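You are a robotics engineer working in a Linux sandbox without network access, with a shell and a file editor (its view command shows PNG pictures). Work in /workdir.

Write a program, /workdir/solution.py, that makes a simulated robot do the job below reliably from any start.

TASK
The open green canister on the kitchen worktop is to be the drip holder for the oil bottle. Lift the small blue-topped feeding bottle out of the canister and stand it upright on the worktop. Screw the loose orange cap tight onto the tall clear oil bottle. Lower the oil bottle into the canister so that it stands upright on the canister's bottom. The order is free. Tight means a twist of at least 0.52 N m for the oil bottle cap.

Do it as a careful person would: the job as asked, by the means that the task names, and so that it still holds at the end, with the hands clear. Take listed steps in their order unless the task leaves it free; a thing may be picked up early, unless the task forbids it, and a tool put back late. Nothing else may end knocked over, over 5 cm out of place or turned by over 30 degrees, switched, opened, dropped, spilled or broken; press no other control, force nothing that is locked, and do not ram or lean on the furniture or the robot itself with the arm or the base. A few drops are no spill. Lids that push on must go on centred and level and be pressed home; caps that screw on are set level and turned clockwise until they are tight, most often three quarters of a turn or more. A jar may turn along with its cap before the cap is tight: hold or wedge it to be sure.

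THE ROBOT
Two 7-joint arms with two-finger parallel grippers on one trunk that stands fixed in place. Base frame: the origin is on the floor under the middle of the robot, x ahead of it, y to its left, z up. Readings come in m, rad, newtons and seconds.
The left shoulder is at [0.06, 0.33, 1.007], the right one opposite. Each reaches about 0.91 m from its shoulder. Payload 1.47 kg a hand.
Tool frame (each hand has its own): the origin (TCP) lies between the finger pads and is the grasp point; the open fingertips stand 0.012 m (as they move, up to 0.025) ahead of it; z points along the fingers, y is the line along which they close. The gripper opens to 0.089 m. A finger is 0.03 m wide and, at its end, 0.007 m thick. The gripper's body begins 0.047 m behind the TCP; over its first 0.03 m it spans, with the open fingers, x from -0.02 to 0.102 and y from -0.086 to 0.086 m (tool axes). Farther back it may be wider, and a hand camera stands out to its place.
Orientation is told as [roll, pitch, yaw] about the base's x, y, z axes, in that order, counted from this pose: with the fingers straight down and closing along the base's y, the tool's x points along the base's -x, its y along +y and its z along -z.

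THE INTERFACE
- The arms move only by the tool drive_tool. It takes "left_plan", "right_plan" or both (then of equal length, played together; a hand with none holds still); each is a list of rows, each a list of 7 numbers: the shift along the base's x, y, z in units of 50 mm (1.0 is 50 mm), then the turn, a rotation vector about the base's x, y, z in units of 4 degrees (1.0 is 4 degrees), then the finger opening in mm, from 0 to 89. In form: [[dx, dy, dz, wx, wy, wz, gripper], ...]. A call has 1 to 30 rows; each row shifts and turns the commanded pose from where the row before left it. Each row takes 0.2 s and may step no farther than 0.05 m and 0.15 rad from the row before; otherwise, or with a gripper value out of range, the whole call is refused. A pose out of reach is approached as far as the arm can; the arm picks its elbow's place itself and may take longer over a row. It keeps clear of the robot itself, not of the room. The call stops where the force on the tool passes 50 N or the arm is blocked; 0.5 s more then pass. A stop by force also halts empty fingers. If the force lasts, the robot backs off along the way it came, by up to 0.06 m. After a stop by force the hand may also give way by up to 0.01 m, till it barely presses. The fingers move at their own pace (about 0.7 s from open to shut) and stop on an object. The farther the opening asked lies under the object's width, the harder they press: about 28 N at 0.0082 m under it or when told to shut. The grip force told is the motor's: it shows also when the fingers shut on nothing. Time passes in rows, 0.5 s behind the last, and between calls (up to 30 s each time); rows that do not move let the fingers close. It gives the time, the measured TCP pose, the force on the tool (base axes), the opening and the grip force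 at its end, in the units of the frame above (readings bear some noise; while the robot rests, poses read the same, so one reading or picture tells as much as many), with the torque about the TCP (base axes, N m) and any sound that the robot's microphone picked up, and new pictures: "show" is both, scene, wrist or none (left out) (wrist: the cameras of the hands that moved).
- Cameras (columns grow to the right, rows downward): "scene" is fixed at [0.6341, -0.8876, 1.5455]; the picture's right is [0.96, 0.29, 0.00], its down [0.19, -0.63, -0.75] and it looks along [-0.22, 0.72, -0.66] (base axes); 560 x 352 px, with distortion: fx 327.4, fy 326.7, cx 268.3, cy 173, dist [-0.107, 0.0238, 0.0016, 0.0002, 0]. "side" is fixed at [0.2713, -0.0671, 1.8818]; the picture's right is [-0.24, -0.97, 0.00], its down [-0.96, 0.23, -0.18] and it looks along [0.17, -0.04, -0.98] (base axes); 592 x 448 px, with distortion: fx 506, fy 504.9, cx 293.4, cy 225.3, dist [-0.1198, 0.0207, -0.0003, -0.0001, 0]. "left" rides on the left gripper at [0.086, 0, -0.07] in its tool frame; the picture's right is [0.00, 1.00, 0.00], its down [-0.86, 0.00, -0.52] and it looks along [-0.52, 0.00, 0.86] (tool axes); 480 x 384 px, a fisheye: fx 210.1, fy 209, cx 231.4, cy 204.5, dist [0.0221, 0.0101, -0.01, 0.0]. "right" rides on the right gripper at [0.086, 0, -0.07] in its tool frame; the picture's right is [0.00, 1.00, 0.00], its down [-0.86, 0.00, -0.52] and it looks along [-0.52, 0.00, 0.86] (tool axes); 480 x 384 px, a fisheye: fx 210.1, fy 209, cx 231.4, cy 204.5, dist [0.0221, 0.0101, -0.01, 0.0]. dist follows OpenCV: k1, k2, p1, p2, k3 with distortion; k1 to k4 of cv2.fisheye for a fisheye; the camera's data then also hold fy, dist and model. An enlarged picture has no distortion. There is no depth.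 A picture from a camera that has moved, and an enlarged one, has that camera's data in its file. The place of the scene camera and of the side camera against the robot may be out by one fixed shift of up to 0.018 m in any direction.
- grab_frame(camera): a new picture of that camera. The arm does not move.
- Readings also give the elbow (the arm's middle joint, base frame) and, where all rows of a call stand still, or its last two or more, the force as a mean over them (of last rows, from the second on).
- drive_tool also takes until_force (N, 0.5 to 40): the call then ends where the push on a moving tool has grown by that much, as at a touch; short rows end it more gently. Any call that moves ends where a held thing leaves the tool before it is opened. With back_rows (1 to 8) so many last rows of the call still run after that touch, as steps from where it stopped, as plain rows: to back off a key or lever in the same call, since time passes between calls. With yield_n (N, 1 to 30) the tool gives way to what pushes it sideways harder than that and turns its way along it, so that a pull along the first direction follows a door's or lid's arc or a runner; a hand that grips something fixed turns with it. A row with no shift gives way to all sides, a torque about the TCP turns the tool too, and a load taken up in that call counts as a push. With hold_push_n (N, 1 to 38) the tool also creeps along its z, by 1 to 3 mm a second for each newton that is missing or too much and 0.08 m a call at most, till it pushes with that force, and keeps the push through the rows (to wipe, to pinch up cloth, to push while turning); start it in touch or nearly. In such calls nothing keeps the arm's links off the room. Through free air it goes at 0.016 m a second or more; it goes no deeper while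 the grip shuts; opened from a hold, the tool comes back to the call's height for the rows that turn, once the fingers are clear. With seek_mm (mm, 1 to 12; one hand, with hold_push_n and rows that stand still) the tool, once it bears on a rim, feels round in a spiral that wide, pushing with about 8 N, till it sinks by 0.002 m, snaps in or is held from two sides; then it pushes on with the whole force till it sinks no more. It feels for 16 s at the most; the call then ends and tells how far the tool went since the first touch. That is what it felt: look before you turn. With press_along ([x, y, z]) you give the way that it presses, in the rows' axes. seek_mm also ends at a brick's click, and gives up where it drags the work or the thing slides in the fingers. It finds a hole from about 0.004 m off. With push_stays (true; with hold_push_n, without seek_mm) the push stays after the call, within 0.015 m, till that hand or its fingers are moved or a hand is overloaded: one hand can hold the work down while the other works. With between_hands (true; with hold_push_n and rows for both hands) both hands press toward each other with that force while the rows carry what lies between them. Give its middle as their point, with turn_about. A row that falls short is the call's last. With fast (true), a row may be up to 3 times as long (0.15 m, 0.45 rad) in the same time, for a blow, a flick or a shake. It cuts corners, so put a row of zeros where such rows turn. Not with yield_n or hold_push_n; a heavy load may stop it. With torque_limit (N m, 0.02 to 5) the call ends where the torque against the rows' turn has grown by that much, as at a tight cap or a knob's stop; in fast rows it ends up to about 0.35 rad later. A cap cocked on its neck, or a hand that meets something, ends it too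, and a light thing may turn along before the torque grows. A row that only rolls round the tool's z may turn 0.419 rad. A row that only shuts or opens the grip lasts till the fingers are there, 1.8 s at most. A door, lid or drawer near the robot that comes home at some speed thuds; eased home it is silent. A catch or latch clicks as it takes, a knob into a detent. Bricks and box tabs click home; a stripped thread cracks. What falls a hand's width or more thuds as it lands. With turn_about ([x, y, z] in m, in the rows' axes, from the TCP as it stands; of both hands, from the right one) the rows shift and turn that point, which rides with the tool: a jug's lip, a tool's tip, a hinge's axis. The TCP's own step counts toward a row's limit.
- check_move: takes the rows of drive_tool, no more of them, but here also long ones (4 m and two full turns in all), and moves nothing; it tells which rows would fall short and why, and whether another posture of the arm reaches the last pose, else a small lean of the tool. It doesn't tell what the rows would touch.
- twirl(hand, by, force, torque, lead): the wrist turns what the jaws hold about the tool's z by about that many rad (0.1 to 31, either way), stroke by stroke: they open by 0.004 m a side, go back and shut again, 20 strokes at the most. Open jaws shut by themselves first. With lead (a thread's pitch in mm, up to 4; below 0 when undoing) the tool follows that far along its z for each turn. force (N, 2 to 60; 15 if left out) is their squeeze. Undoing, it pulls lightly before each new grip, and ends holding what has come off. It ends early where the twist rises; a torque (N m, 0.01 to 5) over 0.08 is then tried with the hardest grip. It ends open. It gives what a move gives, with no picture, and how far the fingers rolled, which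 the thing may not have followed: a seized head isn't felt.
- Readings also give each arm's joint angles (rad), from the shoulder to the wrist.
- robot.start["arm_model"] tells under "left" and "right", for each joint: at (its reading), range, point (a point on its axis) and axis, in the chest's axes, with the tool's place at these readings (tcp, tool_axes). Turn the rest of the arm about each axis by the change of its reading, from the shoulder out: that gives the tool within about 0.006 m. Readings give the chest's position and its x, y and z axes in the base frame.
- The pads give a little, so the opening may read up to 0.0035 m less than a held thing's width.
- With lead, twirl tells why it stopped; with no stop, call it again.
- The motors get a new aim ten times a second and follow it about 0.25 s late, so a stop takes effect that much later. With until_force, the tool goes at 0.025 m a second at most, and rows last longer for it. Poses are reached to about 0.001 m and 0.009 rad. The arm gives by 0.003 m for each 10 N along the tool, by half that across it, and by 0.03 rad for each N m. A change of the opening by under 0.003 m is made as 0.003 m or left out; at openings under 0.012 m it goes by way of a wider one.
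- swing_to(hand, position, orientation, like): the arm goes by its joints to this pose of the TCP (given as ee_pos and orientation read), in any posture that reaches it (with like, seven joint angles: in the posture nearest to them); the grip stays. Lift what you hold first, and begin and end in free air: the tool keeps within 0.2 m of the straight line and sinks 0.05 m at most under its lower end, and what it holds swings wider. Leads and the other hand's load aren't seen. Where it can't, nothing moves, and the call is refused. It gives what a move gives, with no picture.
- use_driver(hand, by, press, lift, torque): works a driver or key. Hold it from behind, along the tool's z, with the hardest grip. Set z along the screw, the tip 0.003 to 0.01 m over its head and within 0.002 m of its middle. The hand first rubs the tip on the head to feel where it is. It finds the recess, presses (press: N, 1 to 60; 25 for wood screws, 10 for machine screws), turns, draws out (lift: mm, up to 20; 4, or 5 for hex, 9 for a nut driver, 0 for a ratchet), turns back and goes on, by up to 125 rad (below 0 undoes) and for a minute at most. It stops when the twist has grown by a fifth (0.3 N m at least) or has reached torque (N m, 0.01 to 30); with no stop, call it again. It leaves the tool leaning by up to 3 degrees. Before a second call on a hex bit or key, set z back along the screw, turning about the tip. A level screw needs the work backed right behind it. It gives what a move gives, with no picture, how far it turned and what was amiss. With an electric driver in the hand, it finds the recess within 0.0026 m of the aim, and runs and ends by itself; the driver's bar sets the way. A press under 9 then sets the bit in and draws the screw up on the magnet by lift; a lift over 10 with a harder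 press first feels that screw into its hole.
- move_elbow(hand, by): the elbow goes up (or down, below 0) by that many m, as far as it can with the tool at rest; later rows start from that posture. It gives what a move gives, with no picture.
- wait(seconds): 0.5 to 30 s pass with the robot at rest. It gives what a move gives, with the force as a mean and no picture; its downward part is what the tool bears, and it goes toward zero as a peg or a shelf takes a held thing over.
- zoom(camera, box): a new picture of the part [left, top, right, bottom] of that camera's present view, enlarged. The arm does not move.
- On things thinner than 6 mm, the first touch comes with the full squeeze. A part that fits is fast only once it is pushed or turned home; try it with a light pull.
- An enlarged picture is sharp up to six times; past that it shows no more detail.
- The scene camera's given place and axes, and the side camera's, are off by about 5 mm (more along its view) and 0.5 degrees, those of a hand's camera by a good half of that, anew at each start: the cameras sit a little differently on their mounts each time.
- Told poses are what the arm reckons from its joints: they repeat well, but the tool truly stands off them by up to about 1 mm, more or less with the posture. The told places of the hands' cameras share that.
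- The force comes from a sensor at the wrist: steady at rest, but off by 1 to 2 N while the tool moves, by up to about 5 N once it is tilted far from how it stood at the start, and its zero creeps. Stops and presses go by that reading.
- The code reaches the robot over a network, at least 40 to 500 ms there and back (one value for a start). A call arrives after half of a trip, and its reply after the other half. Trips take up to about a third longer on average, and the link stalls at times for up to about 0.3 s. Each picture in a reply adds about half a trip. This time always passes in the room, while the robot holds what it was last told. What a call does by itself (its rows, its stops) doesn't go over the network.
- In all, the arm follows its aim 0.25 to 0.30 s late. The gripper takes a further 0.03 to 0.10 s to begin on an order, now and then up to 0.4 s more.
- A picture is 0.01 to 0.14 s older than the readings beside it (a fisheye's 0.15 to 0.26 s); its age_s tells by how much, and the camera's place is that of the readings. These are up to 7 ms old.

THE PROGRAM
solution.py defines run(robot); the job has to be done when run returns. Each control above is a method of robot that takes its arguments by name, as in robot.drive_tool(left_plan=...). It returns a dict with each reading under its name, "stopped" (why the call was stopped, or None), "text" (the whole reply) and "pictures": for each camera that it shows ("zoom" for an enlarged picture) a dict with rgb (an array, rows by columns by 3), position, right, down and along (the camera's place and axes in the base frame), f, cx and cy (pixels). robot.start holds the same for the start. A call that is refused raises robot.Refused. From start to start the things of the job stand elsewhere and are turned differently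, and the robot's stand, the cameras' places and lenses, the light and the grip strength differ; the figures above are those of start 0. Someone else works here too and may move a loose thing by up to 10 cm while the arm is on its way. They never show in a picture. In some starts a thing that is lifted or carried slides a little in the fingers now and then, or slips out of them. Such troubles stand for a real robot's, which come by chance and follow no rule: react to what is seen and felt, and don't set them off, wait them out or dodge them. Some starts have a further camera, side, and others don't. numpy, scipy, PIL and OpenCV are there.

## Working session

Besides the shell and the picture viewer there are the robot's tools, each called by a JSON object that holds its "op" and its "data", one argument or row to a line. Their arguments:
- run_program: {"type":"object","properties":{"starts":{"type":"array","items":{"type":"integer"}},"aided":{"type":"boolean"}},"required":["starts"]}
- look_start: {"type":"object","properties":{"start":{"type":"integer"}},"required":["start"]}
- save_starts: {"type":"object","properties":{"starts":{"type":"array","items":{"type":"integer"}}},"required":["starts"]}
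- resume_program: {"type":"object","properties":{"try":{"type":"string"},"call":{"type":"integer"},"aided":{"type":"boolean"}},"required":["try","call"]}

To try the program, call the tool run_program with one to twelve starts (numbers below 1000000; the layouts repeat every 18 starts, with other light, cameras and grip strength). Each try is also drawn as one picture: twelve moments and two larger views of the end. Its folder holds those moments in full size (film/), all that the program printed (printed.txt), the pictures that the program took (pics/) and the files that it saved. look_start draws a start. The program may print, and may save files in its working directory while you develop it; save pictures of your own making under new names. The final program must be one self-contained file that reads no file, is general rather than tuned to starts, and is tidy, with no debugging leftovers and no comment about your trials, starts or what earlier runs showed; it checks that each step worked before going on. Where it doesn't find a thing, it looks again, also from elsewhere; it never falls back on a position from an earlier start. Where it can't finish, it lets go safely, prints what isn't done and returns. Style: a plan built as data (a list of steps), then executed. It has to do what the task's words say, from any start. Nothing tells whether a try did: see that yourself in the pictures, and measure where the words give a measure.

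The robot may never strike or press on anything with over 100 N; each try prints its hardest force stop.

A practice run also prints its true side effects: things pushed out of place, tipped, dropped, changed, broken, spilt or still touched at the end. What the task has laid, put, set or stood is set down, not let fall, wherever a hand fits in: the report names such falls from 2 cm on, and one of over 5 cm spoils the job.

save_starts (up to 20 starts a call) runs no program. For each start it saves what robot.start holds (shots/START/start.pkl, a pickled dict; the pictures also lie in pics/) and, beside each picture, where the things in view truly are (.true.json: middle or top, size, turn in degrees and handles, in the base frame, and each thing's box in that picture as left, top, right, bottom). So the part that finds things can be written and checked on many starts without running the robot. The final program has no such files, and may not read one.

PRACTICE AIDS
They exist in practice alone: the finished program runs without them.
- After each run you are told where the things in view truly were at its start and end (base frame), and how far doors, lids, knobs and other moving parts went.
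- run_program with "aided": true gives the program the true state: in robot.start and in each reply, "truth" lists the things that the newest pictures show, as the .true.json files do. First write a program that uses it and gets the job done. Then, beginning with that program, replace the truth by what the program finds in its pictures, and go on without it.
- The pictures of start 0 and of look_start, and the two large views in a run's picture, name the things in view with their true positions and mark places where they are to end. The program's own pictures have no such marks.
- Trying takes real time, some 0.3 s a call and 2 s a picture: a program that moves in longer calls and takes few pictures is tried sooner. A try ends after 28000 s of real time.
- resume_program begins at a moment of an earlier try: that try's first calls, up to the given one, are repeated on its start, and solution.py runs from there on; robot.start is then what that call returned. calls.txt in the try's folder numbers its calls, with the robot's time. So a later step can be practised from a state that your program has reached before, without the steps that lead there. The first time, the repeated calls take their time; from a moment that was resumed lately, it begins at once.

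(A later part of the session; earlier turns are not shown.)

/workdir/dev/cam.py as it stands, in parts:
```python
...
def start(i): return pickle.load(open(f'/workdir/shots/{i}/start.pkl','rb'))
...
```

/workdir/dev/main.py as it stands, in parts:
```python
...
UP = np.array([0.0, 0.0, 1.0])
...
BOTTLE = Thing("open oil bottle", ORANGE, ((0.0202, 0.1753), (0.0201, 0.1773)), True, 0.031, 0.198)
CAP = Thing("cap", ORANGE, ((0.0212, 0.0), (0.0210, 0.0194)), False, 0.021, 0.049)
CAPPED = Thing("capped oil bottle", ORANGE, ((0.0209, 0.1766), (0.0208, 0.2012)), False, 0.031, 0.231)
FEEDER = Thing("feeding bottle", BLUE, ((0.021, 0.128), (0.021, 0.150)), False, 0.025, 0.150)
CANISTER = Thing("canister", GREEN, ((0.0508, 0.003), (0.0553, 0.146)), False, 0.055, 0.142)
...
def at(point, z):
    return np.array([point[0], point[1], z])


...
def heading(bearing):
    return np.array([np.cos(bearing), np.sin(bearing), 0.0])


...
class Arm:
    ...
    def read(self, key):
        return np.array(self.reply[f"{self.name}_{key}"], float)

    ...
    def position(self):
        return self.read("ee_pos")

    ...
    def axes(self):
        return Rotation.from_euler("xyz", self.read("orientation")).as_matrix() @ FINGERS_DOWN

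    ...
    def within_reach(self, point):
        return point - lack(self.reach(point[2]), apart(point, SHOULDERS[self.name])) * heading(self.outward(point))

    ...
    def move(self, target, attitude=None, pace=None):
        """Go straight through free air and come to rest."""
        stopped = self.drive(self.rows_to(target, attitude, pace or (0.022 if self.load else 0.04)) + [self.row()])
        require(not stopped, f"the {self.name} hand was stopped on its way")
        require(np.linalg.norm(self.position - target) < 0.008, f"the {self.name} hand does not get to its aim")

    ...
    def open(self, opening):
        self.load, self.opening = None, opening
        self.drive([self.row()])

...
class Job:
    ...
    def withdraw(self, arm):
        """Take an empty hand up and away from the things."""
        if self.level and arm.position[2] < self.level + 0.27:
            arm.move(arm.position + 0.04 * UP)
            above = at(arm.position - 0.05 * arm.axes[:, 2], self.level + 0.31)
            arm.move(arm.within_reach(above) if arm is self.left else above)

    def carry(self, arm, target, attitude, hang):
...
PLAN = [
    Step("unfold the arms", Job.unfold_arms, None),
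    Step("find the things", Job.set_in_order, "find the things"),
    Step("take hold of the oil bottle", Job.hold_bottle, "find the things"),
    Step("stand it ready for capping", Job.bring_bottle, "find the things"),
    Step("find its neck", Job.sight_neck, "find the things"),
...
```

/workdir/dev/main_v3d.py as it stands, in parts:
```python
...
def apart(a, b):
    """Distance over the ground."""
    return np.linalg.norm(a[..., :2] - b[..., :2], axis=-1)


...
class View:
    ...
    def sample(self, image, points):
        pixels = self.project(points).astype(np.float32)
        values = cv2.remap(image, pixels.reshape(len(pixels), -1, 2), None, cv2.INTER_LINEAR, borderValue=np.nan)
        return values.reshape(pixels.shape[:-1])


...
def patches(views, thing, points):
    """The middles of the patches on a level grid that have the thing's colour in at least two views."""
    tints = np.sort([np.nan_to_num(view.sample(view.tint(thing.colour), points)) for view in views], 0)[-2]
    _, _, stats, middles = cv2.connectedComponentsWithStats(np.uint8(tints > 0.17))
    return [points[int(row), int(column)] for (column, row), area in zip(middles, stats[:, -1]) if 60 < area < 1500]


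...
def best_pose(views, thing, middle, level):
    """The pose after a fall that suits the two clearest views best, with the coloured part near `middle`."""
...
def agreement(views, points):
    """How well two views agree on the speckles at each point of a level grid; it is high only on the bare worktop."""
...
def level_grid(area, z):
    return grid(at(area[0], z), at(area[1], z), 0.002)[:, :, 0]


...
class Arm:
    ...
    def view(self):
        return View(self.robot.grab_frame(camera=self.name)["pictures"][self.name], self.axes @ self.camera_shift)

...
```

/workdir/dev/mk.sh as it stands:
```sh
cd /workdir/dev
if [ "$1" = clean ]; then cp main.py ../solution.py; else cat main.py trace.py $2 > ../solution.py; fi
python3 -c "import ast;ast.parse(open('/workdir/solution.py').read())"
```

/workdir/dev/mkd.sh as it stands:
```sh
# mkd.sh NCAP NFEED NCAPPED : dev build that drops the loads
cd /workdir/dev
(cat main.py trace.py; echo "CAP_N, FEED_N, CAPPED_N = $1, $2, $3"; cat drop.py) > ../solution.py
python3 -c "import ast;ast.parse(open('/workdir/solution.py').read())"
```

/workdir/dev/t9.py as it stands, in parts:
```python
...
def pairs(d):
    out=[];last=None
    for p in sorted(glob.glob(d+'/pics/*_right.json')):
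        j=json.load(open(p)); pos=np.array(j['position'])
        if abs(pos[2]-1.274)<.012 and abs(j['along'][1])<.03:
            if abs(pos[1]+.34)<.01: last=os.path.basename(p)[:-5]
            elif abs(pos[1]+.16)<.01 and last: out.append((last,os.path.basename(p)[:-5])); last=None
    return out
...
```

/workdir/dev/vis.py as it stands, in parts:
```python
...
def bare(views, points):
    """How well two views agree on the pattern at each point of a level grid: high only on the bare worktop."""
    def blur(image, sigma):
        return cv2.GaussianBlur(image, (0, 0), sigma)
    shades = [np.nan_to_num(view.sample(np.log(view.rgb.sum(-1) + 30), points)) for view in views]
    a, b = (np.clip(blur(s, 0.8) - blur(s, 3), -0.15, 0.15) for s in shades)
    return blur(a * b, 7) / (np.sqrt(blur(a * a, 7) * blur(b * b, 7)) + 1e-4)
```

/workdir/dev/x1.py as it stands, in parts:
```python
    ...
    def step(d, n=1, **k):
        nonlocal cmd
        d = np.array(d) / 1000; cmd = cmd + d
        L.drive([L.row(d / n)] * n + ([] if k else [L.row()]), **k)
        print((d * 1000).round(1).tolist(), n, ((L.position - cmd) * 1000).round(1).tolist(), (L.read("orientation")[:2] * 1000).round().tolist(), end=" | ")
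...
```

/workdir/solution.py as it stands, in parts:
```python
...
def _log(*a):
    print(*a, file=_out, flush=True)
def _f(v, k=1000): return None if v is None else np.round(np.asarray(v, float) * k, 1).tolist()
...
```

View /workdir/runs/033_start1/film.png

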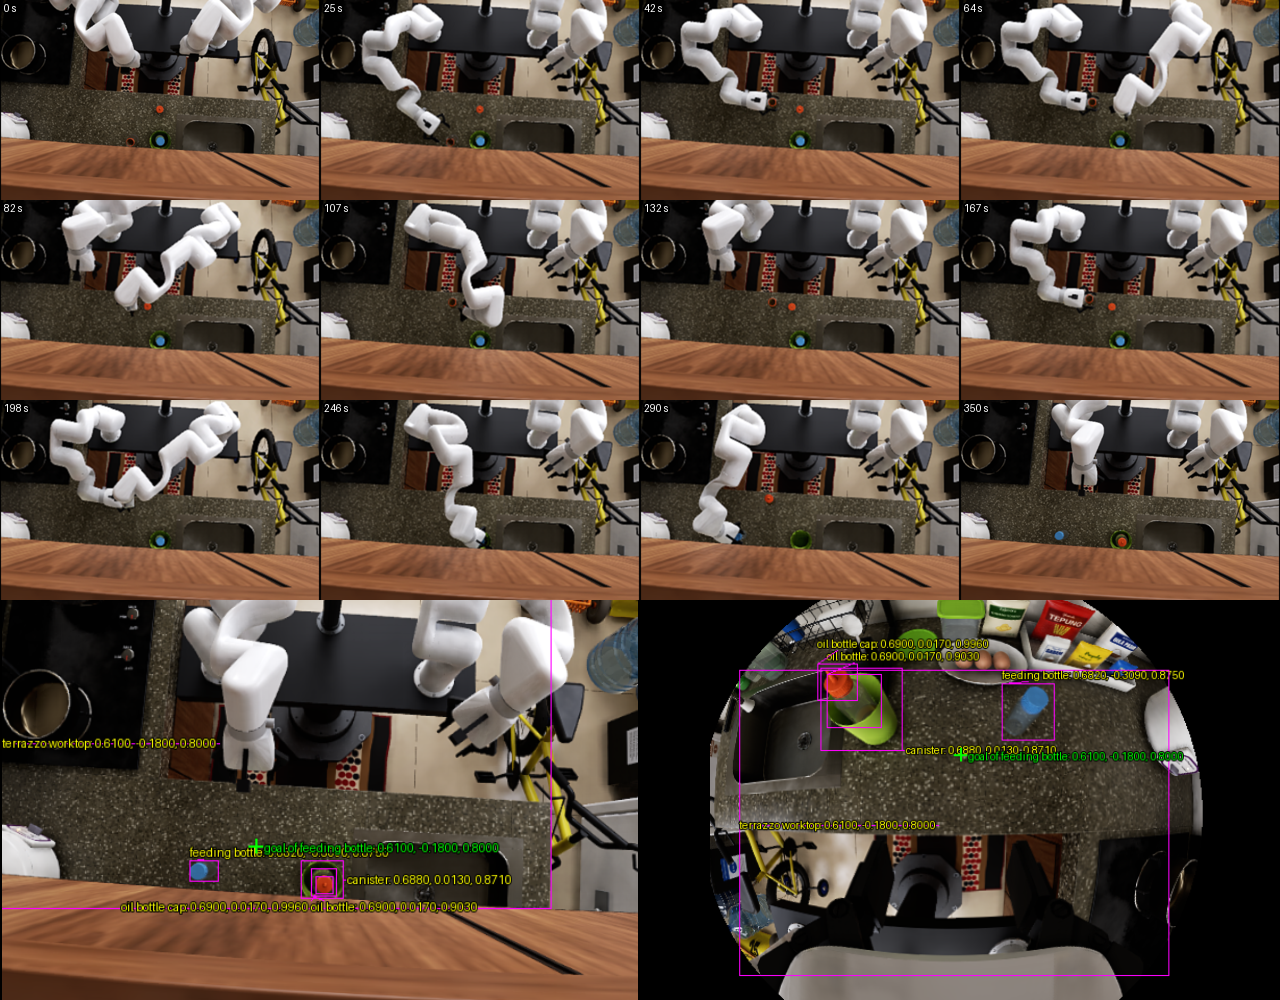

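```bash
cd /workdir && python3 - <<'EOF'
p='dev/main.py'
s=open(p).read()
old='''        if self.level and arm.position[2] < self.level + 0.27:
            arm.move(arm.position + 0.04 * UP)
            above = at(arm.position - 0.05 * arm.axes[:, 2], self.level + 0.31)
            arm.move(arm.within_reach(above) if arm is self.left else above)
'''
new='''        if self.level and arm.position[2] < self.level + 0.27:
            for point in (arm.position + 0.04 * UP, at(arm.position - 0.05 * arm.axes[:, 2], self.level + 0.31)):
                arm.move(arm.within_reach(point) if arm is self.left else point)
'''
assert old in s
s=s.replace(old,new)
open(p,'w').write(s)
EOF
cat > dev/moved.py <<'EOF'
# ---- practice only: falsify a remembered place at a step's start, which looks like a moved thing to the program
MOVES = {"take hold of the oil bottle": BOTTLE, "pick up the cap": CAP, "take hold of the feeding bottle": FEEDER,
         "take hold of the capped bottle": CAPPED, "lower it into the canister": CANISTER}
_mst = dict(rng=None, done=set())
def _wrap3(step):
    def act(job):
        if _mst["rng"] is None: _mst["rng"] = np.random.default_rng(int(np.asarray(job.left.robot.start["pictures"]["left"]["rgb"]).sum()))
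        if step.name in MOVES and step.name not in _mst["done"]:
            _mst["done"].add(step.name)
            r = _mst["rng"]; d = r.uniform(0.025, 0.1) * heading(r.uniform(0, 6.283))
            t = MOVES[step.name]
            job.place[t] = job.place[t] + d
            if t is FEEDER: job.place[CANISTER] = job.place[CANISTER] + d
            _log("  FAKE MOVE", t.name, _f(d))
        step.action(job)
    return step._replace(action=act)
PLAN[:] = [_wrap3(s) for s in PLAN]
EOF
sh dev/mk.sh dev moved.py && tail -3 solution.py
```

```text
        step.action(job)
    return step._replace(action=act)
PLAN[:] = [_wrap3(s) for s in PLAN]
```

{"op": "run_program", "data": {
  "starts": [2,9]
}}

```text
start 2: the program ran to its end; ended at 348 s after 322 calls; force stops 0; side effects: none; picture: runs/034_start2/film.png
truly, at the start (base frame, m): feeding bottle middle [0.59, 0.01, 0.879], turned -90.0 degrees; terrazzo worktop top [0.51, -0.18, 0.8], turned -90.0 degrees; oil bottle middle [0.395, -0.385, 0.899], turned 81.0 degrees; canister middle [0.59, 0.01, 0.871], turned -90.0 degrees; melamine plate middle [0.788, 0.465, 1.283], turned -90.0 degrees; melamine plate middle [0.788, 0.429, 1.295], turned -89.0 degrees; melamine plate middle [0.788, 0.395, 1.314], turned -89.0 degrees; drinking glass middle [0.74, 0.27, 1.291], turned -90.0 degrees; carrier bag middle [0.75, 0.737, 1.063], turned -90.0 degrees
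truly, at the end (base frame, m): feeding bottle middle [0.588, -0.376, 0.875], turned -90.0 degrees; terrazzo worktop top [0.51, -0.18, 0.8], turned -90.0 degrees; oil bottle middle [0.591, 0.009, 0.903], turned 85.0 degrees; canister middle [0.59, 0.01, 0.871], turned -90.0 degrees; oil bottle cap middle [0.591, 0.009, 0.996], turned 5.0 degrees; drinking glass middle [0.74, 0.27, 1.291], turned -90.0 degrees; steel fork middle [0.725, 0.05, 0.889], turned -161.0 degrees; rice paddle middle [0.76, 0.04, 0.899], turned 0.0 degrees; soup bowl middle [0.78, 0.12, 1.272], turned -90.0 degrees
truly, parts that move: rice cooker lever slides from 0 (shut) to 18 (open) mm: -0 at the start, -0 to -0 on the way, -0 at the end; rice cooker lid turns from 0 (shut) to 88 (open) degrees: -0 at the start, -0 to -0 on the way, -0 at the end; back burner knob turns from 0 (shut) to 160 (open) degrees: 0 at the start, 0 to 0 on the way, 0 at the end
Setback in 'take hold of the oil bottle': the open oil bottle has moved.
Setback in 'pick up the cap': the cap has moved.
Setback in 'take hold of the feeding bottle': the feeding bottle has moved.
Setback in 'take hold of the capped bottle': the capped oil bottle has moved.
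Done.

start 9: the program ran to its end; ended at 542 s after 407 calls; force stops 0; side effects: none; picture: runs/034_start9/film.png
truly, at the start (base frame, m): feeding bottle middle [0.69, 0.01, 0.879], turned -90.0 degrees; terrazzo worktop top [0.61, -0.18, 0.8], turned -90.0 degrees; oil bottle middle [0.491, -0.172, 0.899], turned 159.0 degrees; canister middle [0.69, 0.01, 0.871], turned -90.0 degrees
truly, at the end (base frame, m): feeding bottle middle [0.647, -0.309, 0.875], turned -163.0 degrees; terrazzo worktop top [0.61, -0.18, 0.8], turned -90.0 degrees; oil bottle middle [0.689, 0.011, 0.903], turned 165.0 degrees; canister middle [0.69, 0.01, 0.871], turned -90.0 degrees; oil bottle cap middle [0.689, 0.011, 0.996], turned -3.0 degrees
truly, parts that move: rice cooker lever slides from 0 (shut) to 18 (open) mm: -0 at the start, -0 to -0 on the way, -0 at the end
Setback in 'take hold of the oil bottle': the open oil bottle is no longer where it was.
Setback in 'pick up the cap': the cap has moved.
Setback in 'take hold of the feeding bottle': the feeding bottle has moved.
Setback in 'stand it on the worktop': the feeding bottle has slipped out of the fingers.
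Setback in 'take hold of the capped bottle': the capped oil bottle has moved.
Done.
```

```bash
cd /workdir && sh dev/mkd.sh 0 0 1 && echo ok
```

```text
ok
```

{"op": "run_program", "data": {
  "starts": [3,4,6,8]
}}

```text
start 3: the program ran to its end; ended at 253 s after 214 calls; force stops 0; side effects: none; picture: runs/035_start3/film.png
truly, at the start (base frame, m): feeding bottle middle [0.64, -0.04, 0.879], turned -90.0 degrees; terrazzo worktop top [0.56, -0.23, 0.8], turned -90.0 degrees; oil bottle middle [0.606, -0.272, 0.899], turned 152.0 degrees; canister middle [0.64, -0.04, 0.871], turned -90.0 degrees
truly, at the end (base frame, m): feeding bottle middle [0.626, -0.358, 0.875], turned -90.0 degrees; terrazzo worktop top [0.56, -0.23, 0.8], turned -90.0 degrees; oil bottle middle [0.638, -0.04, 0.903], turned 170.0 degrees; canister middle [0.64, -0.04, 0.871], turned -90.0 degrees; oil bottle cap middle [0.638, -0.04, 0.996], turned -1.0 degrees
Setback in 'lower it into the canister': the capped oil bottle has slipped out of the fingers.
Done.

start 4: the program ran to its end; ended at 435 s after 386 calls; force stops 0; side effects: none; picture: runs/035_start4/film.png
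truly, at the start (base frame, m): feeding bottle middle [0.69, -0.04, 0.879], turned -90.0 degrees; terrazzo worktop top [0.61, -0.23, 0.8], turned -90.0 degrees; oil bottle middle [0.612, -0.339, 0.899], turned -167.0 degrees; canister middle [0.69, -0.04, 0.871], turned -90.0 degrees
truly, at the end (base frame, m): feeding bottle middle [0.678, -0.356, 0.875], turned -90.0 degrees; terrazzo worktop top [0.61, -0.23, 0.8], turned -90.0 degrees; oil bottle middle [0.589, -0.033, 0.831], turned 149.0 degrees; canister middle [0.691, -0.039, 0.871], turned -92.0 degrees
truly, parts that move: rice cooker lever slides from 0 (shut) to 18 (open) mm: -0 at the start, -0 to -0 on the way, -0 at the end
Setback in 'lower it into the canister': the capped oil bottle has slipped out of the fingers.
Setback in 'find the things again': the capped oil bottle is not to be seen on the worktop.
Setback in 'find the things again': the right hand does not get to its aim.
Setback in 'find the things again': the capped oil bottle is not to be seen on the worktop.
Setback in 'find the things again': the capped oil bottle is not to be seen on the worktop.
Not done: find the things again; take hold of the feeding bottle; stand it on the worktop; take hold of the capped bottle; lower it into the canister; check the result.

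start 6: the program ran to its end; ended at 256 s after 215 calls; force stops 0; side effects: none; picture: runs/035_start6/film.png
truly, at the start (base frame, m): feeding bottle middle [0.59, -0.04, 0.879], turned -90.0 degrees; terrazzo worktop top [0.51, -0.23, 0.8], turned -90.0 degrees; oil bottle middle [0.366, -0.193, 0.899], turned -139.0 degrees; canister middle [0.59, -0.04, 0.871], turned -90.0 degrees
truly, at the end (base frame, m): feeding bottle middle [0.571, -0.366, 0.875], turned -90.0 degrees; terrazzo worktop top [0.51, -0.23, 0.8], turned -90.0 degrees; oil bottle middle [0.597, -0.037, 0.903], turned -151.0 degrees; canister middle [0.59, -0.04, 0.871], turned -90.0 degrees; oil bottle cap middle [0.597, -0.037, 0.996], turned -3.0 degrees; soup bowl middle [0.78, 0.07, 1.272], turned -90.0 degrees; steel fork middle [0.725, 0.0, 0.889], turned -161.0 degrees; rice paddle middle [0.76, -0.01, 0.899], turned 0.0 degrees; drinking glass middle [0.74, 0.22, 1.291], turned -90.0 degrees
Setback in 'lower it into the canister': the capped oil bottle has slipped out of the fingers.
Done.

start 8: the program ran to its end; ended at 312 s after 388 calls; force stops 0; side effects: none; picture: runs/035_start8/film.png
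truly, at the start (base frame, m): feeding bottle middle [0.64, -0.04, 0.879], turned -90.0 degrees; terrazzo worktop top [0.56, -0.23, 0.8], turned -90.0 degrees; oil bottle middle [0.49, -0.138, 0.899], turned -41.0 degrees; canister middle [0.64, -0.04, 0.871], turned -90.0 degrees; oil bottle cap middle [0.47, -0.05, 0.81], turned -90.0 degrees
truly, at the end (base frame, m): feeding bottle middle [0.626, -0.365, 0.875], turned -90.0 degrees; terrazzo worktop top [0.56, -0.23, 0.8], turned -90.0 degrees; oil bottle middle [0.45, -0.185, 0.83], turned -57.0 degrees; canister middle [0.64, -0.04, 0.871], turned -90.0 degrees; oil bottle cap middle [0.372, -0.236, 0.83], turned -57.0 degrees
Setback in 'lower it into the canister': the capped oil bottle has slipped out of the fingers.
Setback in 'find the things again': the capped oil bottle is not to be seen on the worktop.
Setback in 'find the things again': the capped oil bottle is not to be seen on the worktop.
Setback in 'find the things again': the capped oil bottle is not to be seen on the worktop.
Setback in 'find the things again': the capped oil bottle is not to be seen on the worktop.
Not done: find the things again; take hold of the feeding bottle; stand it on the worktop; take hold of the capped bottle; lower it into the canister; check the result.
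```

```bash
cd /workdir && for s in 8 4; do echo == $s; awk '/DROP/{f=1} f' runs/035_start$s/out.txt | grep -v "res \[\| n[0-9]* " | cut -c1-170 | head -42; done; ls runs/035_start8/pics | tail -60 | tr '\n' ' '
```

```text
== 8
  DROP capped oil bottle [592.3, -77.7, 1119.3]
EXC Setback('the capped oil bottle has slipped out of the fingers')
STEP find the things again
      fit canister guess [640.2, -44.3, 804.3] -> [641.4, -41.4, 797.2] q 0.96
    FIND r canister [640.6, -42.0, 799.5] rel [-19.0, -117.2, 416.3]
      fit feeding bottle guess [625.4, -362.3, 801.9] -> [625.6, -364.1, 802.9] q 0.66
    FIND r feeding bottle [627.0, -366.2, 799.5] rel [-31.2, 206.9, 408.6]
    FIND r capped oil bottle None rel None
      fit capped oil bottle guess [788.3, -362.3, 799.5] -> [792.0, -362.7, 799.2] q 0.64
      fit capped oil bottle guess [860.0, -476.0, 799.5] -> [864.1, -476.5, 797.6] q 0.79
      fit capped oil bottle guess [860.0, -440.7, 799.5] -> [871.5, -450.9, 793.6] q 0.78
    FIND r capped oil bottle None rel None
    FIND r capped oil bottle None rel None
      fit capped oil bottle guess [773.8, -467.3, 799.5] -> [771.0, -465.7, 802.8] q 0.40
      fit capped oil bottle guess [787.4, -423.5, 799.5] -> [787.7, -423.4, 800.2] q 0.31
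      fit capped oil bottle guess [762.2, -416.0, 799.5] -> [763.5, -413.4, 802.3] q 0.23
    FIND r capped oil bottle None rel None
    FIND r capped oil bottle None rel None
      fit capped oil bottle guess [788.7, -362.6, 799.5] -> [794.5, -364.3, 797.0] q 0.62
      fit capped oil bottle guess [860.0, -476.0, 799.5] -> [863.9, -476.4, 798.0] q 0.80
      fit capped oil bottle guess [860.0, -442.4, 799.5] -> [873.2, -452.0, 792.6] q 0.77
    FIND r capped oil bottle None rel None
    FIND r capped oil bottle None rel None
      fit capped oil bottle guess [786.4, -298.7, 799.5] -> [786.0, -292.7, 800.3] q 0.58
      fit capped oil bottle guess [836.0, -361.1, 799.5] -> [852.3, -381.7, 789.3] q 0.66
      fit capped oil bottle guess [816.7, -382.6, 799.5] -> [815.7, -377.3, 809.0] q 0.61
    FIND r capped oil bottle None rel None
    FIND r capped oil bottle None rel None
      fit capped oil bottle guess [748.4, -331.3, 799.5] -> [744.6, -324.4, 804.6] q 0.57
      fit capped oil bottle guess [824.5, -385.8, 799.5] -> [839.6, -399.7, 783.1] q 0.63
      fit capped oil bottle guess [767.8, -346.2, 799.5] -> [764.0, -350.5, 798.4] q 0.62
    FIND r capped oil bottle None rel None
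    FIND r capped oil bottle None rel None
      fit capped oil bottle guess [815.5, -398.3, 799.5] -> [821.8, -399.3, 799.5] q 0.38
      fit capped oil bottle guess [847.5, -416.8, 799.5] -> [848.7, -419.8, 799.8] q 0.32
      fit capped oil bottle guess [813.1, -443.5, 799.5] -> [815.5, -444.1, 804.2] q 0.49
    FIND r capped oil bottle None rel None
    FIND r capped oil bottle None rel None
      fit capped oil bottle guess [767.2, -504.1, 799.5] -> [764.8, -507.3, 798.7] q 0.34
      fit capped oil bottle guess [387.0, -330.0, 799.5] -> [385.0, -329.0, 799.0] q 0.21
      fit capped oil bottle guess [782.9, -459.9, 799.5] -> [784.5, -462.2, 797.4] q 0.24
    FIND r capped oil bottle None rel None
== 4
  DROP capped oil bottle [534.4, -126.5, 1038.3]
EXC Setback('the capped oil bottle has slipped out of the fingers')
STEP find the things again
      fit canister guess [685.9, -44.7, 809.1] -> [691.4, -40.9, 798.6] q 0.94
    FIND r canister [690.9, -41.2, 799.6] rel [24.8, -117.8, 441.3]
      fit feeding bottle guess [675.3, -352.8, 804.6] -> [675.6, -354.4, 805.2] q 0.66
    FIND r feeding bottle [678.8, -357.8, 799.6] rel [14.7, 198.8, 434.8]
    FIND r capped oil bottle None rel None
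      fit capped oil bottle guess [821.8, -362.0, 799.6] -> [823.0, -360.1, 800.4] q 0.67
      fit capped oil bottle guess [824.0, -409.5, 799.6] -> [829.4, -413.4, 794.4] q 0.58
      fit capped oil bottle guess [841.3, -377.4, 799.6] -> [844.3, -384.8, 793.5] q 0.59
    FIND r capped oil bottle None rel None
    POSE capped oil bottle 2 s 0.41 mid [330.0, -322.2, 830.6] slope 0 yaw 3
    FIND r capped oil bottle None rel None
      fit capped oil bottle guess [414.1, -410.7, 799.6] -> [412.8, -411.0, 800.0] q 0.29
      fit capped oil bottle guess [803.1, -479.8, 799.6] -> [801.3, -485.5, 803.5] q 0.26
      fit capped oil bottle guess [833.3, -425.9, 799.6] -> [833.4, -426.5, 796.9] q 0.32
    FIND r capped oil bottle None rel None
    POSE capped oil bottle 2 s 0.41 mid [330.0, -322.2, 830.6] slope 0 yaw 3
    FIND r capped oil bottle None rel None
      fit capped oil bottle guess [822.4, -361.7, 799.6] -> [823.6, -359.8, 799.6] q 0.69
      fit capped oil bottle guess [840.7, -376.3, 799.6] -> [842.3, -383.0, 794.9] q 0.60
      fit capped oil bottle guess [824.5, -409.4, 799.6] -> [829.2, -413.1, 795.1] q 0.54
    FIND r capped oil bottle None rel None
    POSE capped oil bottle 2 s 0.41 mid [330.0, -322.2, 830.6] slope 0 yaw 3
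    FIND r capped oil bottle None rel None
      fit capped oil bottle guess [818.9, -297.8, 799.6] -> [815.7, -287.5, 804.1] q 0.58
      fit capped oil bottle guess [839.9, -362.6, 799.6] -> [841.8, -360.1, 797.5] q 0.43
      fit capped oil bottle guess [831.3, -319.0, 799.6] -> [826.4, -316.6, 800.4] q 0.58
    FIND r capped oil bottle None rel None
    FIND r capped oil bottle None rel None
      fit capped oil bottle guess [785.3, -332.2, 799.6] -> [779.6, -325.2, 802.9] q 0.57
      fit capped oil bottle guess [824.7, -359.8, 799.6] -> [836.8, -371.7, 789.1] q 0.58
      fit capped oil bottle guess [808.0, -347.0, 799.6] -> [813.9, -349.5, 795.5] q 0.47
    FIND r capped oil bottle None rel None
    FIND r capped oil bottle None rel None
      fit capped oil bottle guess [851.5, -401.5, 799.6] -> [853.3, -403.8, 798.5] q 0.42
      fit capped oil bottle guess [849.5, -445.4, 799.6] -> [849.2, -447.5, 797.9] q 0.40
      fit capped oil bottle guess [828.0, -396.0, 799.6] -> [827.1, -397.7, 799.3] q 0.19
    FIND r capped oil bottle None rel None
    FIND r capped oil bottle None rel None
      fit capped oil bottle guess [826.3, -456.9, 799.6] -> [826.8, -457.1, 800.2] q 0.20
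387_zoom.json 387_zoom.png 389_right.json 389_right.png 390_right.json 390_right.png 391_zoom.json 391_zoom.png 392_zoom.json 392_zoom.png 393_zoom.json 393_zoom.png 395_right.json 395_right.png 396_right.json 396_right.png 397_right.json 397_right.png 398_zoom.json 398_zoom.png 399_zoom.json 399_zoom.png 400_zoom.json 400_zoom.png 402_right.json 402_right.png 403_right.json 403_right.png 404_right.json 404_right.png 405_zoom.json 405_zoom.png 406_zoom.json 406_zoom.png 407_zoom.json 407_zoom.png 410_right.json 410_right.png 411_right.json 411_right.png 412_right.json 412_right.png 413_zoom.json 413_zoom.png 414_zoom.json 414_zoom.png 415_zoom.json 415_zoom.png 417_right.json 417_right.png 418_right.json 418_right.png 419_right.json 419_right.png 420_zoom.json 420_zoom.png 421_zoom.json 421_zoom.png 422_zoom.json 422_zoom.png 
```

View /workdir/runs/035_start8/film.png

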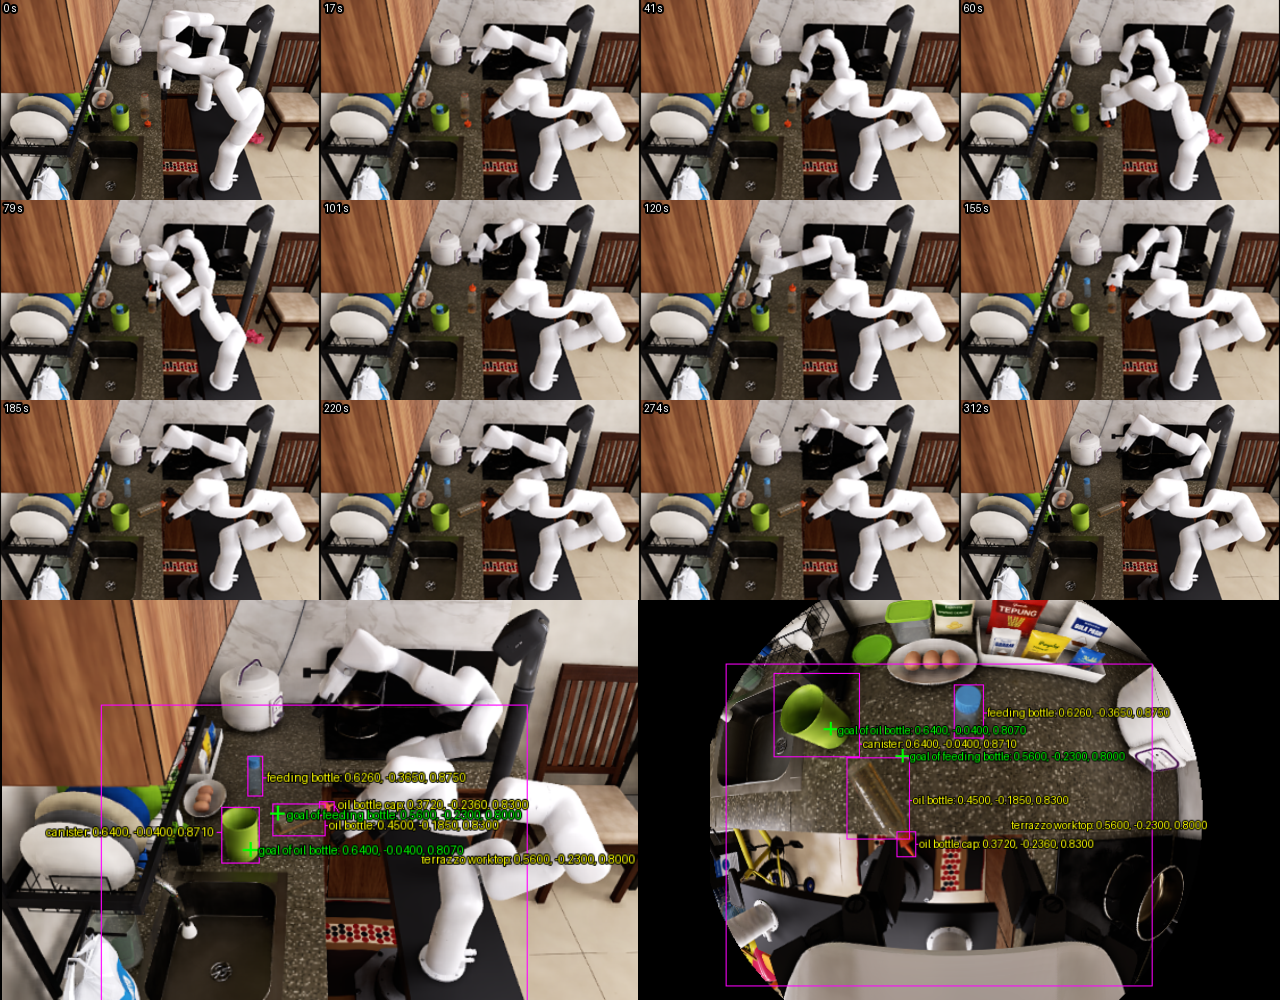

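```bash
cd /workdir && cat dev/t16.py | head -50; grep -n "grab_frame" runs/035_start8/calls.txt | sed -n 28,36p | cut -c1-120;  grep -n "grab_frame" runs/035_start4/calls.txt | sed -n 28,36p | cut -c1-120; grep -n "swing" runs/035_start[48]/calls.txt | cut -c1-60
```

```text
import sys,glob,os,numpy as np,cv2,main as M,off,t9
from multiprocessing import Pool
CL=(9,.4,.3,.22)
def one(run):
    out=[]
    ps=t9.pairs('/workdir/runs/'+run)
    for k,things in ((0,[M.CAP]),(len(ps)-1,[M.FEEDER,M.CAPPED])):
        for name in ps[k]:
            v=off.view(run,name)
            for thing in things:
                mid=M.at(M.WORK_AREA.mean(0),.8); sp=M.at(np.ptp(M.WORK_AREA,axis=0)/2,0)
                for n,g in enumerate(M.guesses(v,thing,mid-sp,mid+sp)):
                    f,q=M.fit(v,thing,g,np.pi)
                    s=f+np.mean(thing.circles,0)[1]*M.UP-v.eye; f=f+s*(.8-f[2])/s[2]
                    if q>.6: out.append((thing.name,n==0 and q>.75,[M.resemblance(v,np.minimum(v.tint(thing.colour,-.12),c),thing,f,M.UP) for c in CL]))
    return out
if __name__=='__main__':
    runs=[os.path.basename(d) for d in sorted(glob.glob('/workdir/runs/028*'))]
    R=sum(Pool(4).map(one,runs),[])
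    for name in ('cap','feeding bottle','capped oil bottle'):
        t=np.array([r[2] for r in R if r[0]==name and r[1]]); f=np.array([r[2] for r in R if r[0]==name and not r[1]])
        print(name,'true min',np.round(np.sort(t,0)[:2],2).tolist(),'med',np.round(np.median(t,0),2),'false max',np.round(np.sort(f,0)[-2:],2).tolist())
    tint=M.View.tint
    v=[off.view('032_start0',n) for n in ('109_zoom','112_zoom')]
    for c in CL:
        M.View.tint=lambda s,col,least=0:np.minimum(tint(s,col,least),c)
        print(c,'near cap %.2f'%M.best_pose(v,M.CAP,np.array([.539,.077,.822]),.8).score,end=' | ')
        for run,k in (('032_start0',1),('025_start41',2),('028_start65',0),('028_start66',0)):
            vs=[off.view(run,n) for n in t9.pairs('/workdir/runs/'+run)[k]]; plan=M.level_grid(M.WORK_AREA,.8)
            for th in (M.CAP,M.FEEDER):
                for m in M.patches(vs,th,plan+.022*M.UP): print('%s(%.2f,%.2f)%.2f'%(th.name[0],*m[:2],M.best_pose(vs,th,m,.8).score),end=' ')
        print()
123:123 142.3 s grab_frame
129:129 148.2 s grab_frame
132:132 149.9 s grab_frame
137:137 156.7 s grab_frame
140:140 158.8 s grab_frame
144:144 164.2 s grab_frame
146:146 164.4 s grab_frame
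158:158 183.2 s grab_frame
160:160 185.2 s grab_frame
123:123 177.2 s grab_frame
129:129 184.8 s grab_frame
132:132 187.4 s grab_frame
137:137 195.4 s grab_frame
140:140 198.6 s grab_frame
155:155 225.4 s grab_frame
157:157 227.9 s grab_frame
158:158 229.8 s grab_frame
160:160 230.8 s grab_frame
runs/035_start4/calls.txt:1:1 2.6 s swing_to
runs/035_start4/calls.txt:2:2 5.8 s swing_to
runs/035_start4/calls.txt:4:4 8.1 s swing_to
runs/035_start4/calls.txt:6:6 10.5 s swing_to
runs/035_start4/calls.txt:85:85 126.9 s swing_to
runs/035_start4/calls.txt:87:87 132.7 s swing_to
runs/035_start4/calls.txt:151:151 218.3 s swing_to
runs/035_start4/calls.txt:153:153 223.8 s swing_to
runs/035_start4/calls.txt:210:210 273.6 s swing_to
runs/035_start4/calls.txt:212:212 276.0 s swing_to
runs/035_start4/calls.txt:270:270 332.0 s swing_to
runs/035_start4/calls.txt:272:272 334.6 s swing_to
runs/035_start4/calls.txt:329:329 384.5 s swing_to
runs/035_start4/calls.txt:331:331 386.9 s swing_to
runs/035_start8/calls.txt:1:1 2.6 s swing_to
runs/035_start8/calls.txt:2:2 5.7 s swing_to
runs/035_start8/calls.txt:4:4 7.5 s swing_to
runs/035_start8/calls.txt:6:6 9.3 s swing_to
runs/035_start8/calls.txt:85:85 103.3 s swing_to
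runs/035_start8/calls.txt:87:87 108.4 s swing_to
runs/035_start8/calls.txt:154:154 176.6 s swing_to
runs/035_start8/calls.txt:156:156 182.2 s swing_to
runs/035_start8/calls.txt:213:213 213.1 s swing_to
runs/035_start8/calls.txt:215:215 215.0 s swing_to
runs/035_start8/calls.txt:272:272 245.9 s swing_to
runs/035_start8/calls.txt:274:274 247.8 s swing_to
runs/035_start8/calls.txt:331:331 280.8 s swing_to
runs/035_start8/calls.txt:333:333 282.7 s swing_to
```

View /workdir/runs/035_start4/film.png

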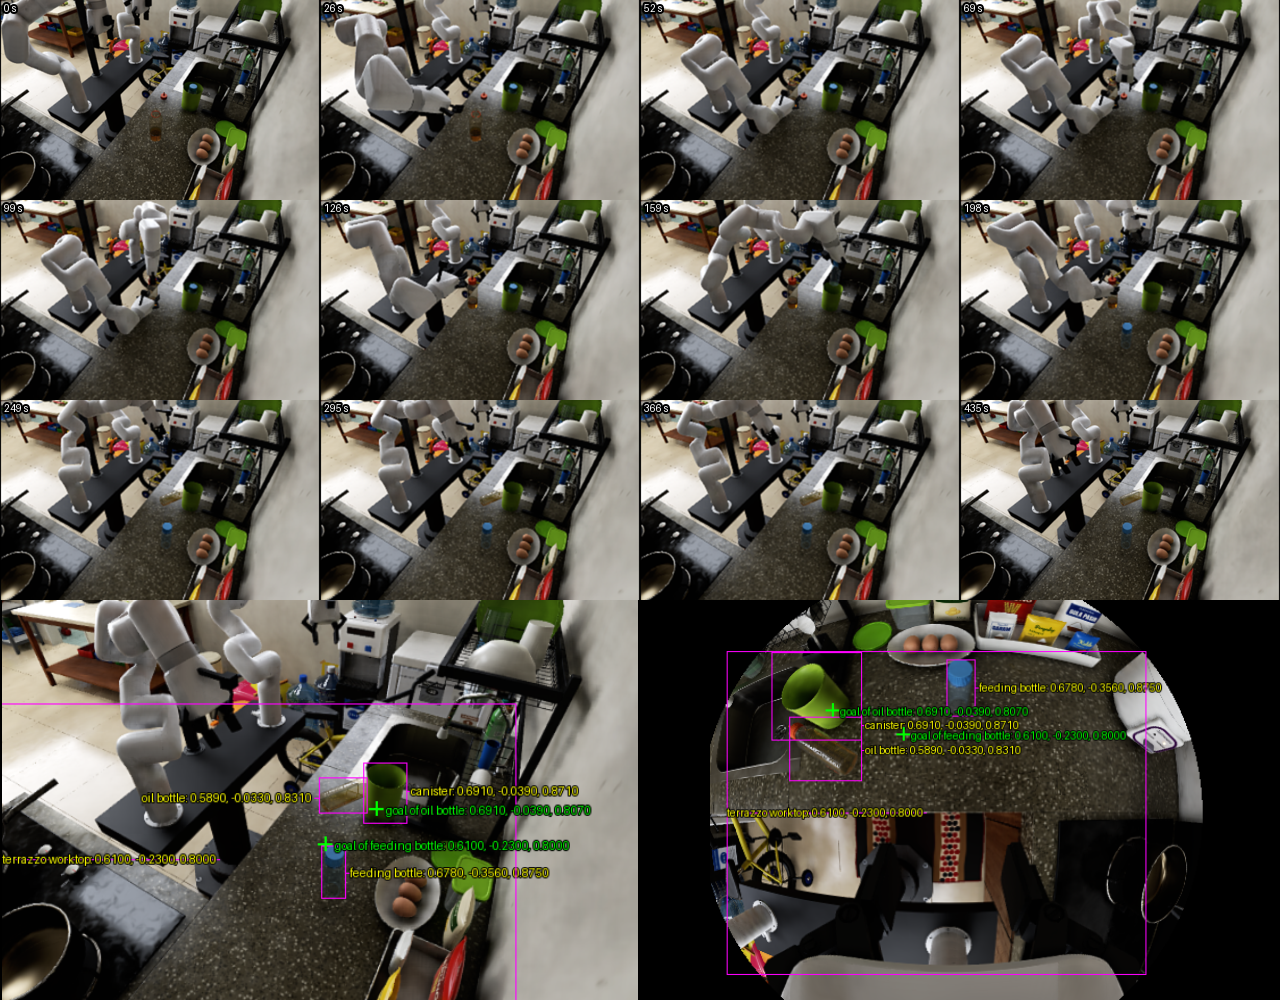

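```bash
cd /workdir/dev && cat > t17.py <<'EOF'
import sys,glob,os,numpy as np,cv2,main as M,off,t9
for run in ('035_start8','035_start4'):
    ps=t9.pairs('/workdir/runs/'+run)
    names=ps[2]; print(run,names)
    vs=[off.view(run,n) for n in names]
    plan=M.level_grid(M.WORK_AREA,.8); bare=M.agreement(vs,plan)>.3
    rights=sorted(os.path.basename(f)[:-4] for f in glob.glob(f'/workdir/runs/{run}/pics/*_right.png'))
    i=rights.index(names[1]); later=[n for n in rights[i+1:i+20]]
    seen=[]; allv=list(vs)
    for n in later:
        v=off.view(run,n)
        if all(np.linalg.norm(v.eye-w.eye)>.02 for w in allv): allv.append(v)
    for V in (vs,allv[:3],allv[:4],allv[:6]):
      for m in M.patches(V,M.CAPPED,plan+.022*M.UP):
        p=M.best_pose(V,M.CAPPED,m,.8); mid=p.foot+.11*p.axis
        print(len(V),np.round(m[:2],3),'bare7',bare[M.apart(plan,m)<.07].sum(),'score %.2f'%p.score,'mid',np.round(mid[:2],3),'bare7mid',bare[M.apart(plan,mid)<.07].sum(),'bare10',bare[M.apart(plan,mid)<.1].sum())
EOF
python3 t17.py
```

```text
035_start8 ('184_right', '187_right')
2 [ 0.326 -0.43 ] bare7 140 score 0.44 mid [ 0.292 -0.507] bare7mid 443 bare10 1309
2 [ 0.352 -0.366] bare7 512 score 0.42 mid [ 0.326 -0.292] bare7mid 75 bare10 225
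2 [ 0.364 -0.246] bare7 281 score 0.70 mid [ 0.365 -0.325] bare7mid 480 bare10 1907
2 [ 0.374 -0.194] bare7 280 score 0.42 mid [ 0.334 -0.255] bare7mid 124 bare10 308
2 [ 0.804 -0.264] bare7 769 score 0.68 mid [ 0.715 -0.254] bare7mid 3509 bare10 5817
3 [ 0.354 -0.228] bare7 152 score 0.68 mid [ 0.297 -0.221] bare7mid 35 bare10 124
3 [ 0.804 -0.264] bare7 769 score 0.68 mid [ 0.716 -0.258] bare7mid 3467 bare10 5746
4 [ 0.348 -0.136] bare7 148 score 0.37 mid [ 0.29  -0.177] bare7mid 0 bare10 9
4 [ 0.36  -0.048] bare7 101 score 0.48 mid [0.364 0.034] bare7mid 0 bare10 136
4 [ 0.8   -0.318] bare7 901 score 0.71 mid [ 0.719 -0.305] bare7mid 2552 bare10 4611
4 [ 0.804 -0.268] bare7 737 score 0.68 mid [ 0.715 -0.256] bare7mid 3486 bare10 5798
6 [ 0.348 -0.136] bare7 148 score 0.37 mid [ 0.29  -0.177] bare7mid 0 bare10 9
6 [ 0.36  -0.048] bare7 101 score 0.48 mid [0.364 0.034] bare7mid 0 bare10 136
6 [ 0.804 -0.312] bare7 780 score 0.62 mid [ 0.874 -0.294] bare7mid 3 bare10 116
6 [ 0.806 -0.266] bare7 705 score 0.75 mid [ 0.714 -0.263] bare7mid 3458 bare10 5802
6 [ 0.814 -0.348] bare7 621 score 0.71 mid [ 0.72  -0.302] bare7mid 2600 bare10 4681
035_start4 ('184_right', '186_right')
2 [ 0.386 -0.358] bare7 292 score 0.31 mid [ 0.448 -0.307] bare7mid 2325 bare10 4511
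2 [ 0.386 -0.204] bare7 217 score 0.35 mid [ 0.445 -0.254] bare7mid 2190 bare10 4135
2 [ 0.416 -0.312] bare7 1219 score 0.41 mid [ 0.341 -0.32 ] bare7mid 0 bare10 53
2 [0.644 0.064] bare7 227 score 0.74 mid [ 0.644 -0.024] bare7mid 1008 bare10 2582
3 [ 0.384 -0.21 ] bare7 200 score 0.44 mid [ 0.359 -0.267] bare7mid 0 bare10 510
3 [0.644 0.06 ] bare7 214 score 0.78 mid [ 0.594 -0.014] bare7mid 1596 bare10 3807
4 [ 0.404 -0.056] bare7 357 score 0.43 mid [ 0.328 -0.084] bare7mid 0 bare10 0
4 [ 0.404 -0.098] bare7 579 score 0.43 mid [ 0.484 -0.126] bare7mid 2977 bare10 5196
4 [0.646 0.058] bare7 175 score 0.78 mid [ 0.602 -0.016] bare7mid 1466 bare10 3626
6 [ 0.316 -0.218] bare7 0 score 0.31 mid [ 0.333 -0.306] bare7mid 0 bare10 3
6 [ 0.404 -0.056] bare7 357 score 0.43 mid [ 0.328 -0.084] bare7mid 0 bare10 0
6 [ 0.404 -0.098] bare7 579 score 0.43 mid [ 0.484 -0.126] bare7mid 2977 bare10 5196
6 [0.646 0.062] bare7 189 score 0.78 mid [ 0.602 -0.016] bare7mid 1473 bare10 3639
6 [ 0.852 -0.31 ] bare7 166 score 0.74 mid [ 0.767 -0.321] bare7mid 1388 bare10 3049
6 [ 0.852 -0.264] bare7 570 score 0.77 mid [ 0.767 -0.256] bare7mid 3204 bare10 5077
```

```bash
cd /workdir && grep -h "POSE" runs/0{27,28,3[0-5]}*/out.txt | awk '{ $1=""; print }' | sed -E 's/ [0-9] s / /' | awk '{n=$1; for(i=1;i<=NF;i++) if($i=="mid"){s=$(i-1); x=$(i+1); y=$(i+2)}; gsub(/[\[,]/,"",x); gsub(/,/,"",y); if (x+0>700) printf "%s %.2f %d %d\n", n, s, x/50, y/50}' | sort | uniq -c | sort -k2,2 -k3,3nr | awk '{c[$2]++; if(c[$2]<=6) print}'
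cd dev && cat > t18.py <<'EOF'
import numpy as np,cv2,main as M,off,t9
ims=[]
for run in ('035_start8','035_start4'):
    names=t9.pairs('/workdir/runs/'+run)[2]
    vs=[off.view(run,n) for n in names]
    plan=M.level_grid(M.WORK_AREA,.8); bare=M.agreement(vs,plan)>.3
    row=[np.dstack([np.nan_to_num(v.sample(np.ascontiguousarray(v.rgb[...,c]),plan+.03*M.UP)) for c in (2,1,0)]) for v in vs]
    row.append(np.dstack([bare*255.]*3))
    ims.append(np.hstack([r[::-1,::-1] for r in row]))
cv2.imwrite('t18.png',np.vstack(ims).astype(np.uint8))
EOF
python3 t18.py
```

```text
      1 cap 0.73 16 -4
      2 cap 0.72 16 -4
      1 cap 0.69 16 -4
      1 cap 0.58 16 -5
      1 cap 0.56 16 -5
      1 capped 0.78 15 -5
      2 capped 0.74 15 -4
      3 capped 0.74 14 -4
      1 capped 0.73 15 -4
      3 capped 0.73 14 -4
      1 capped 0.72 14 -5
      1 feeding 0.51 16 -13
      1 feeding 0.50 16 -13
```

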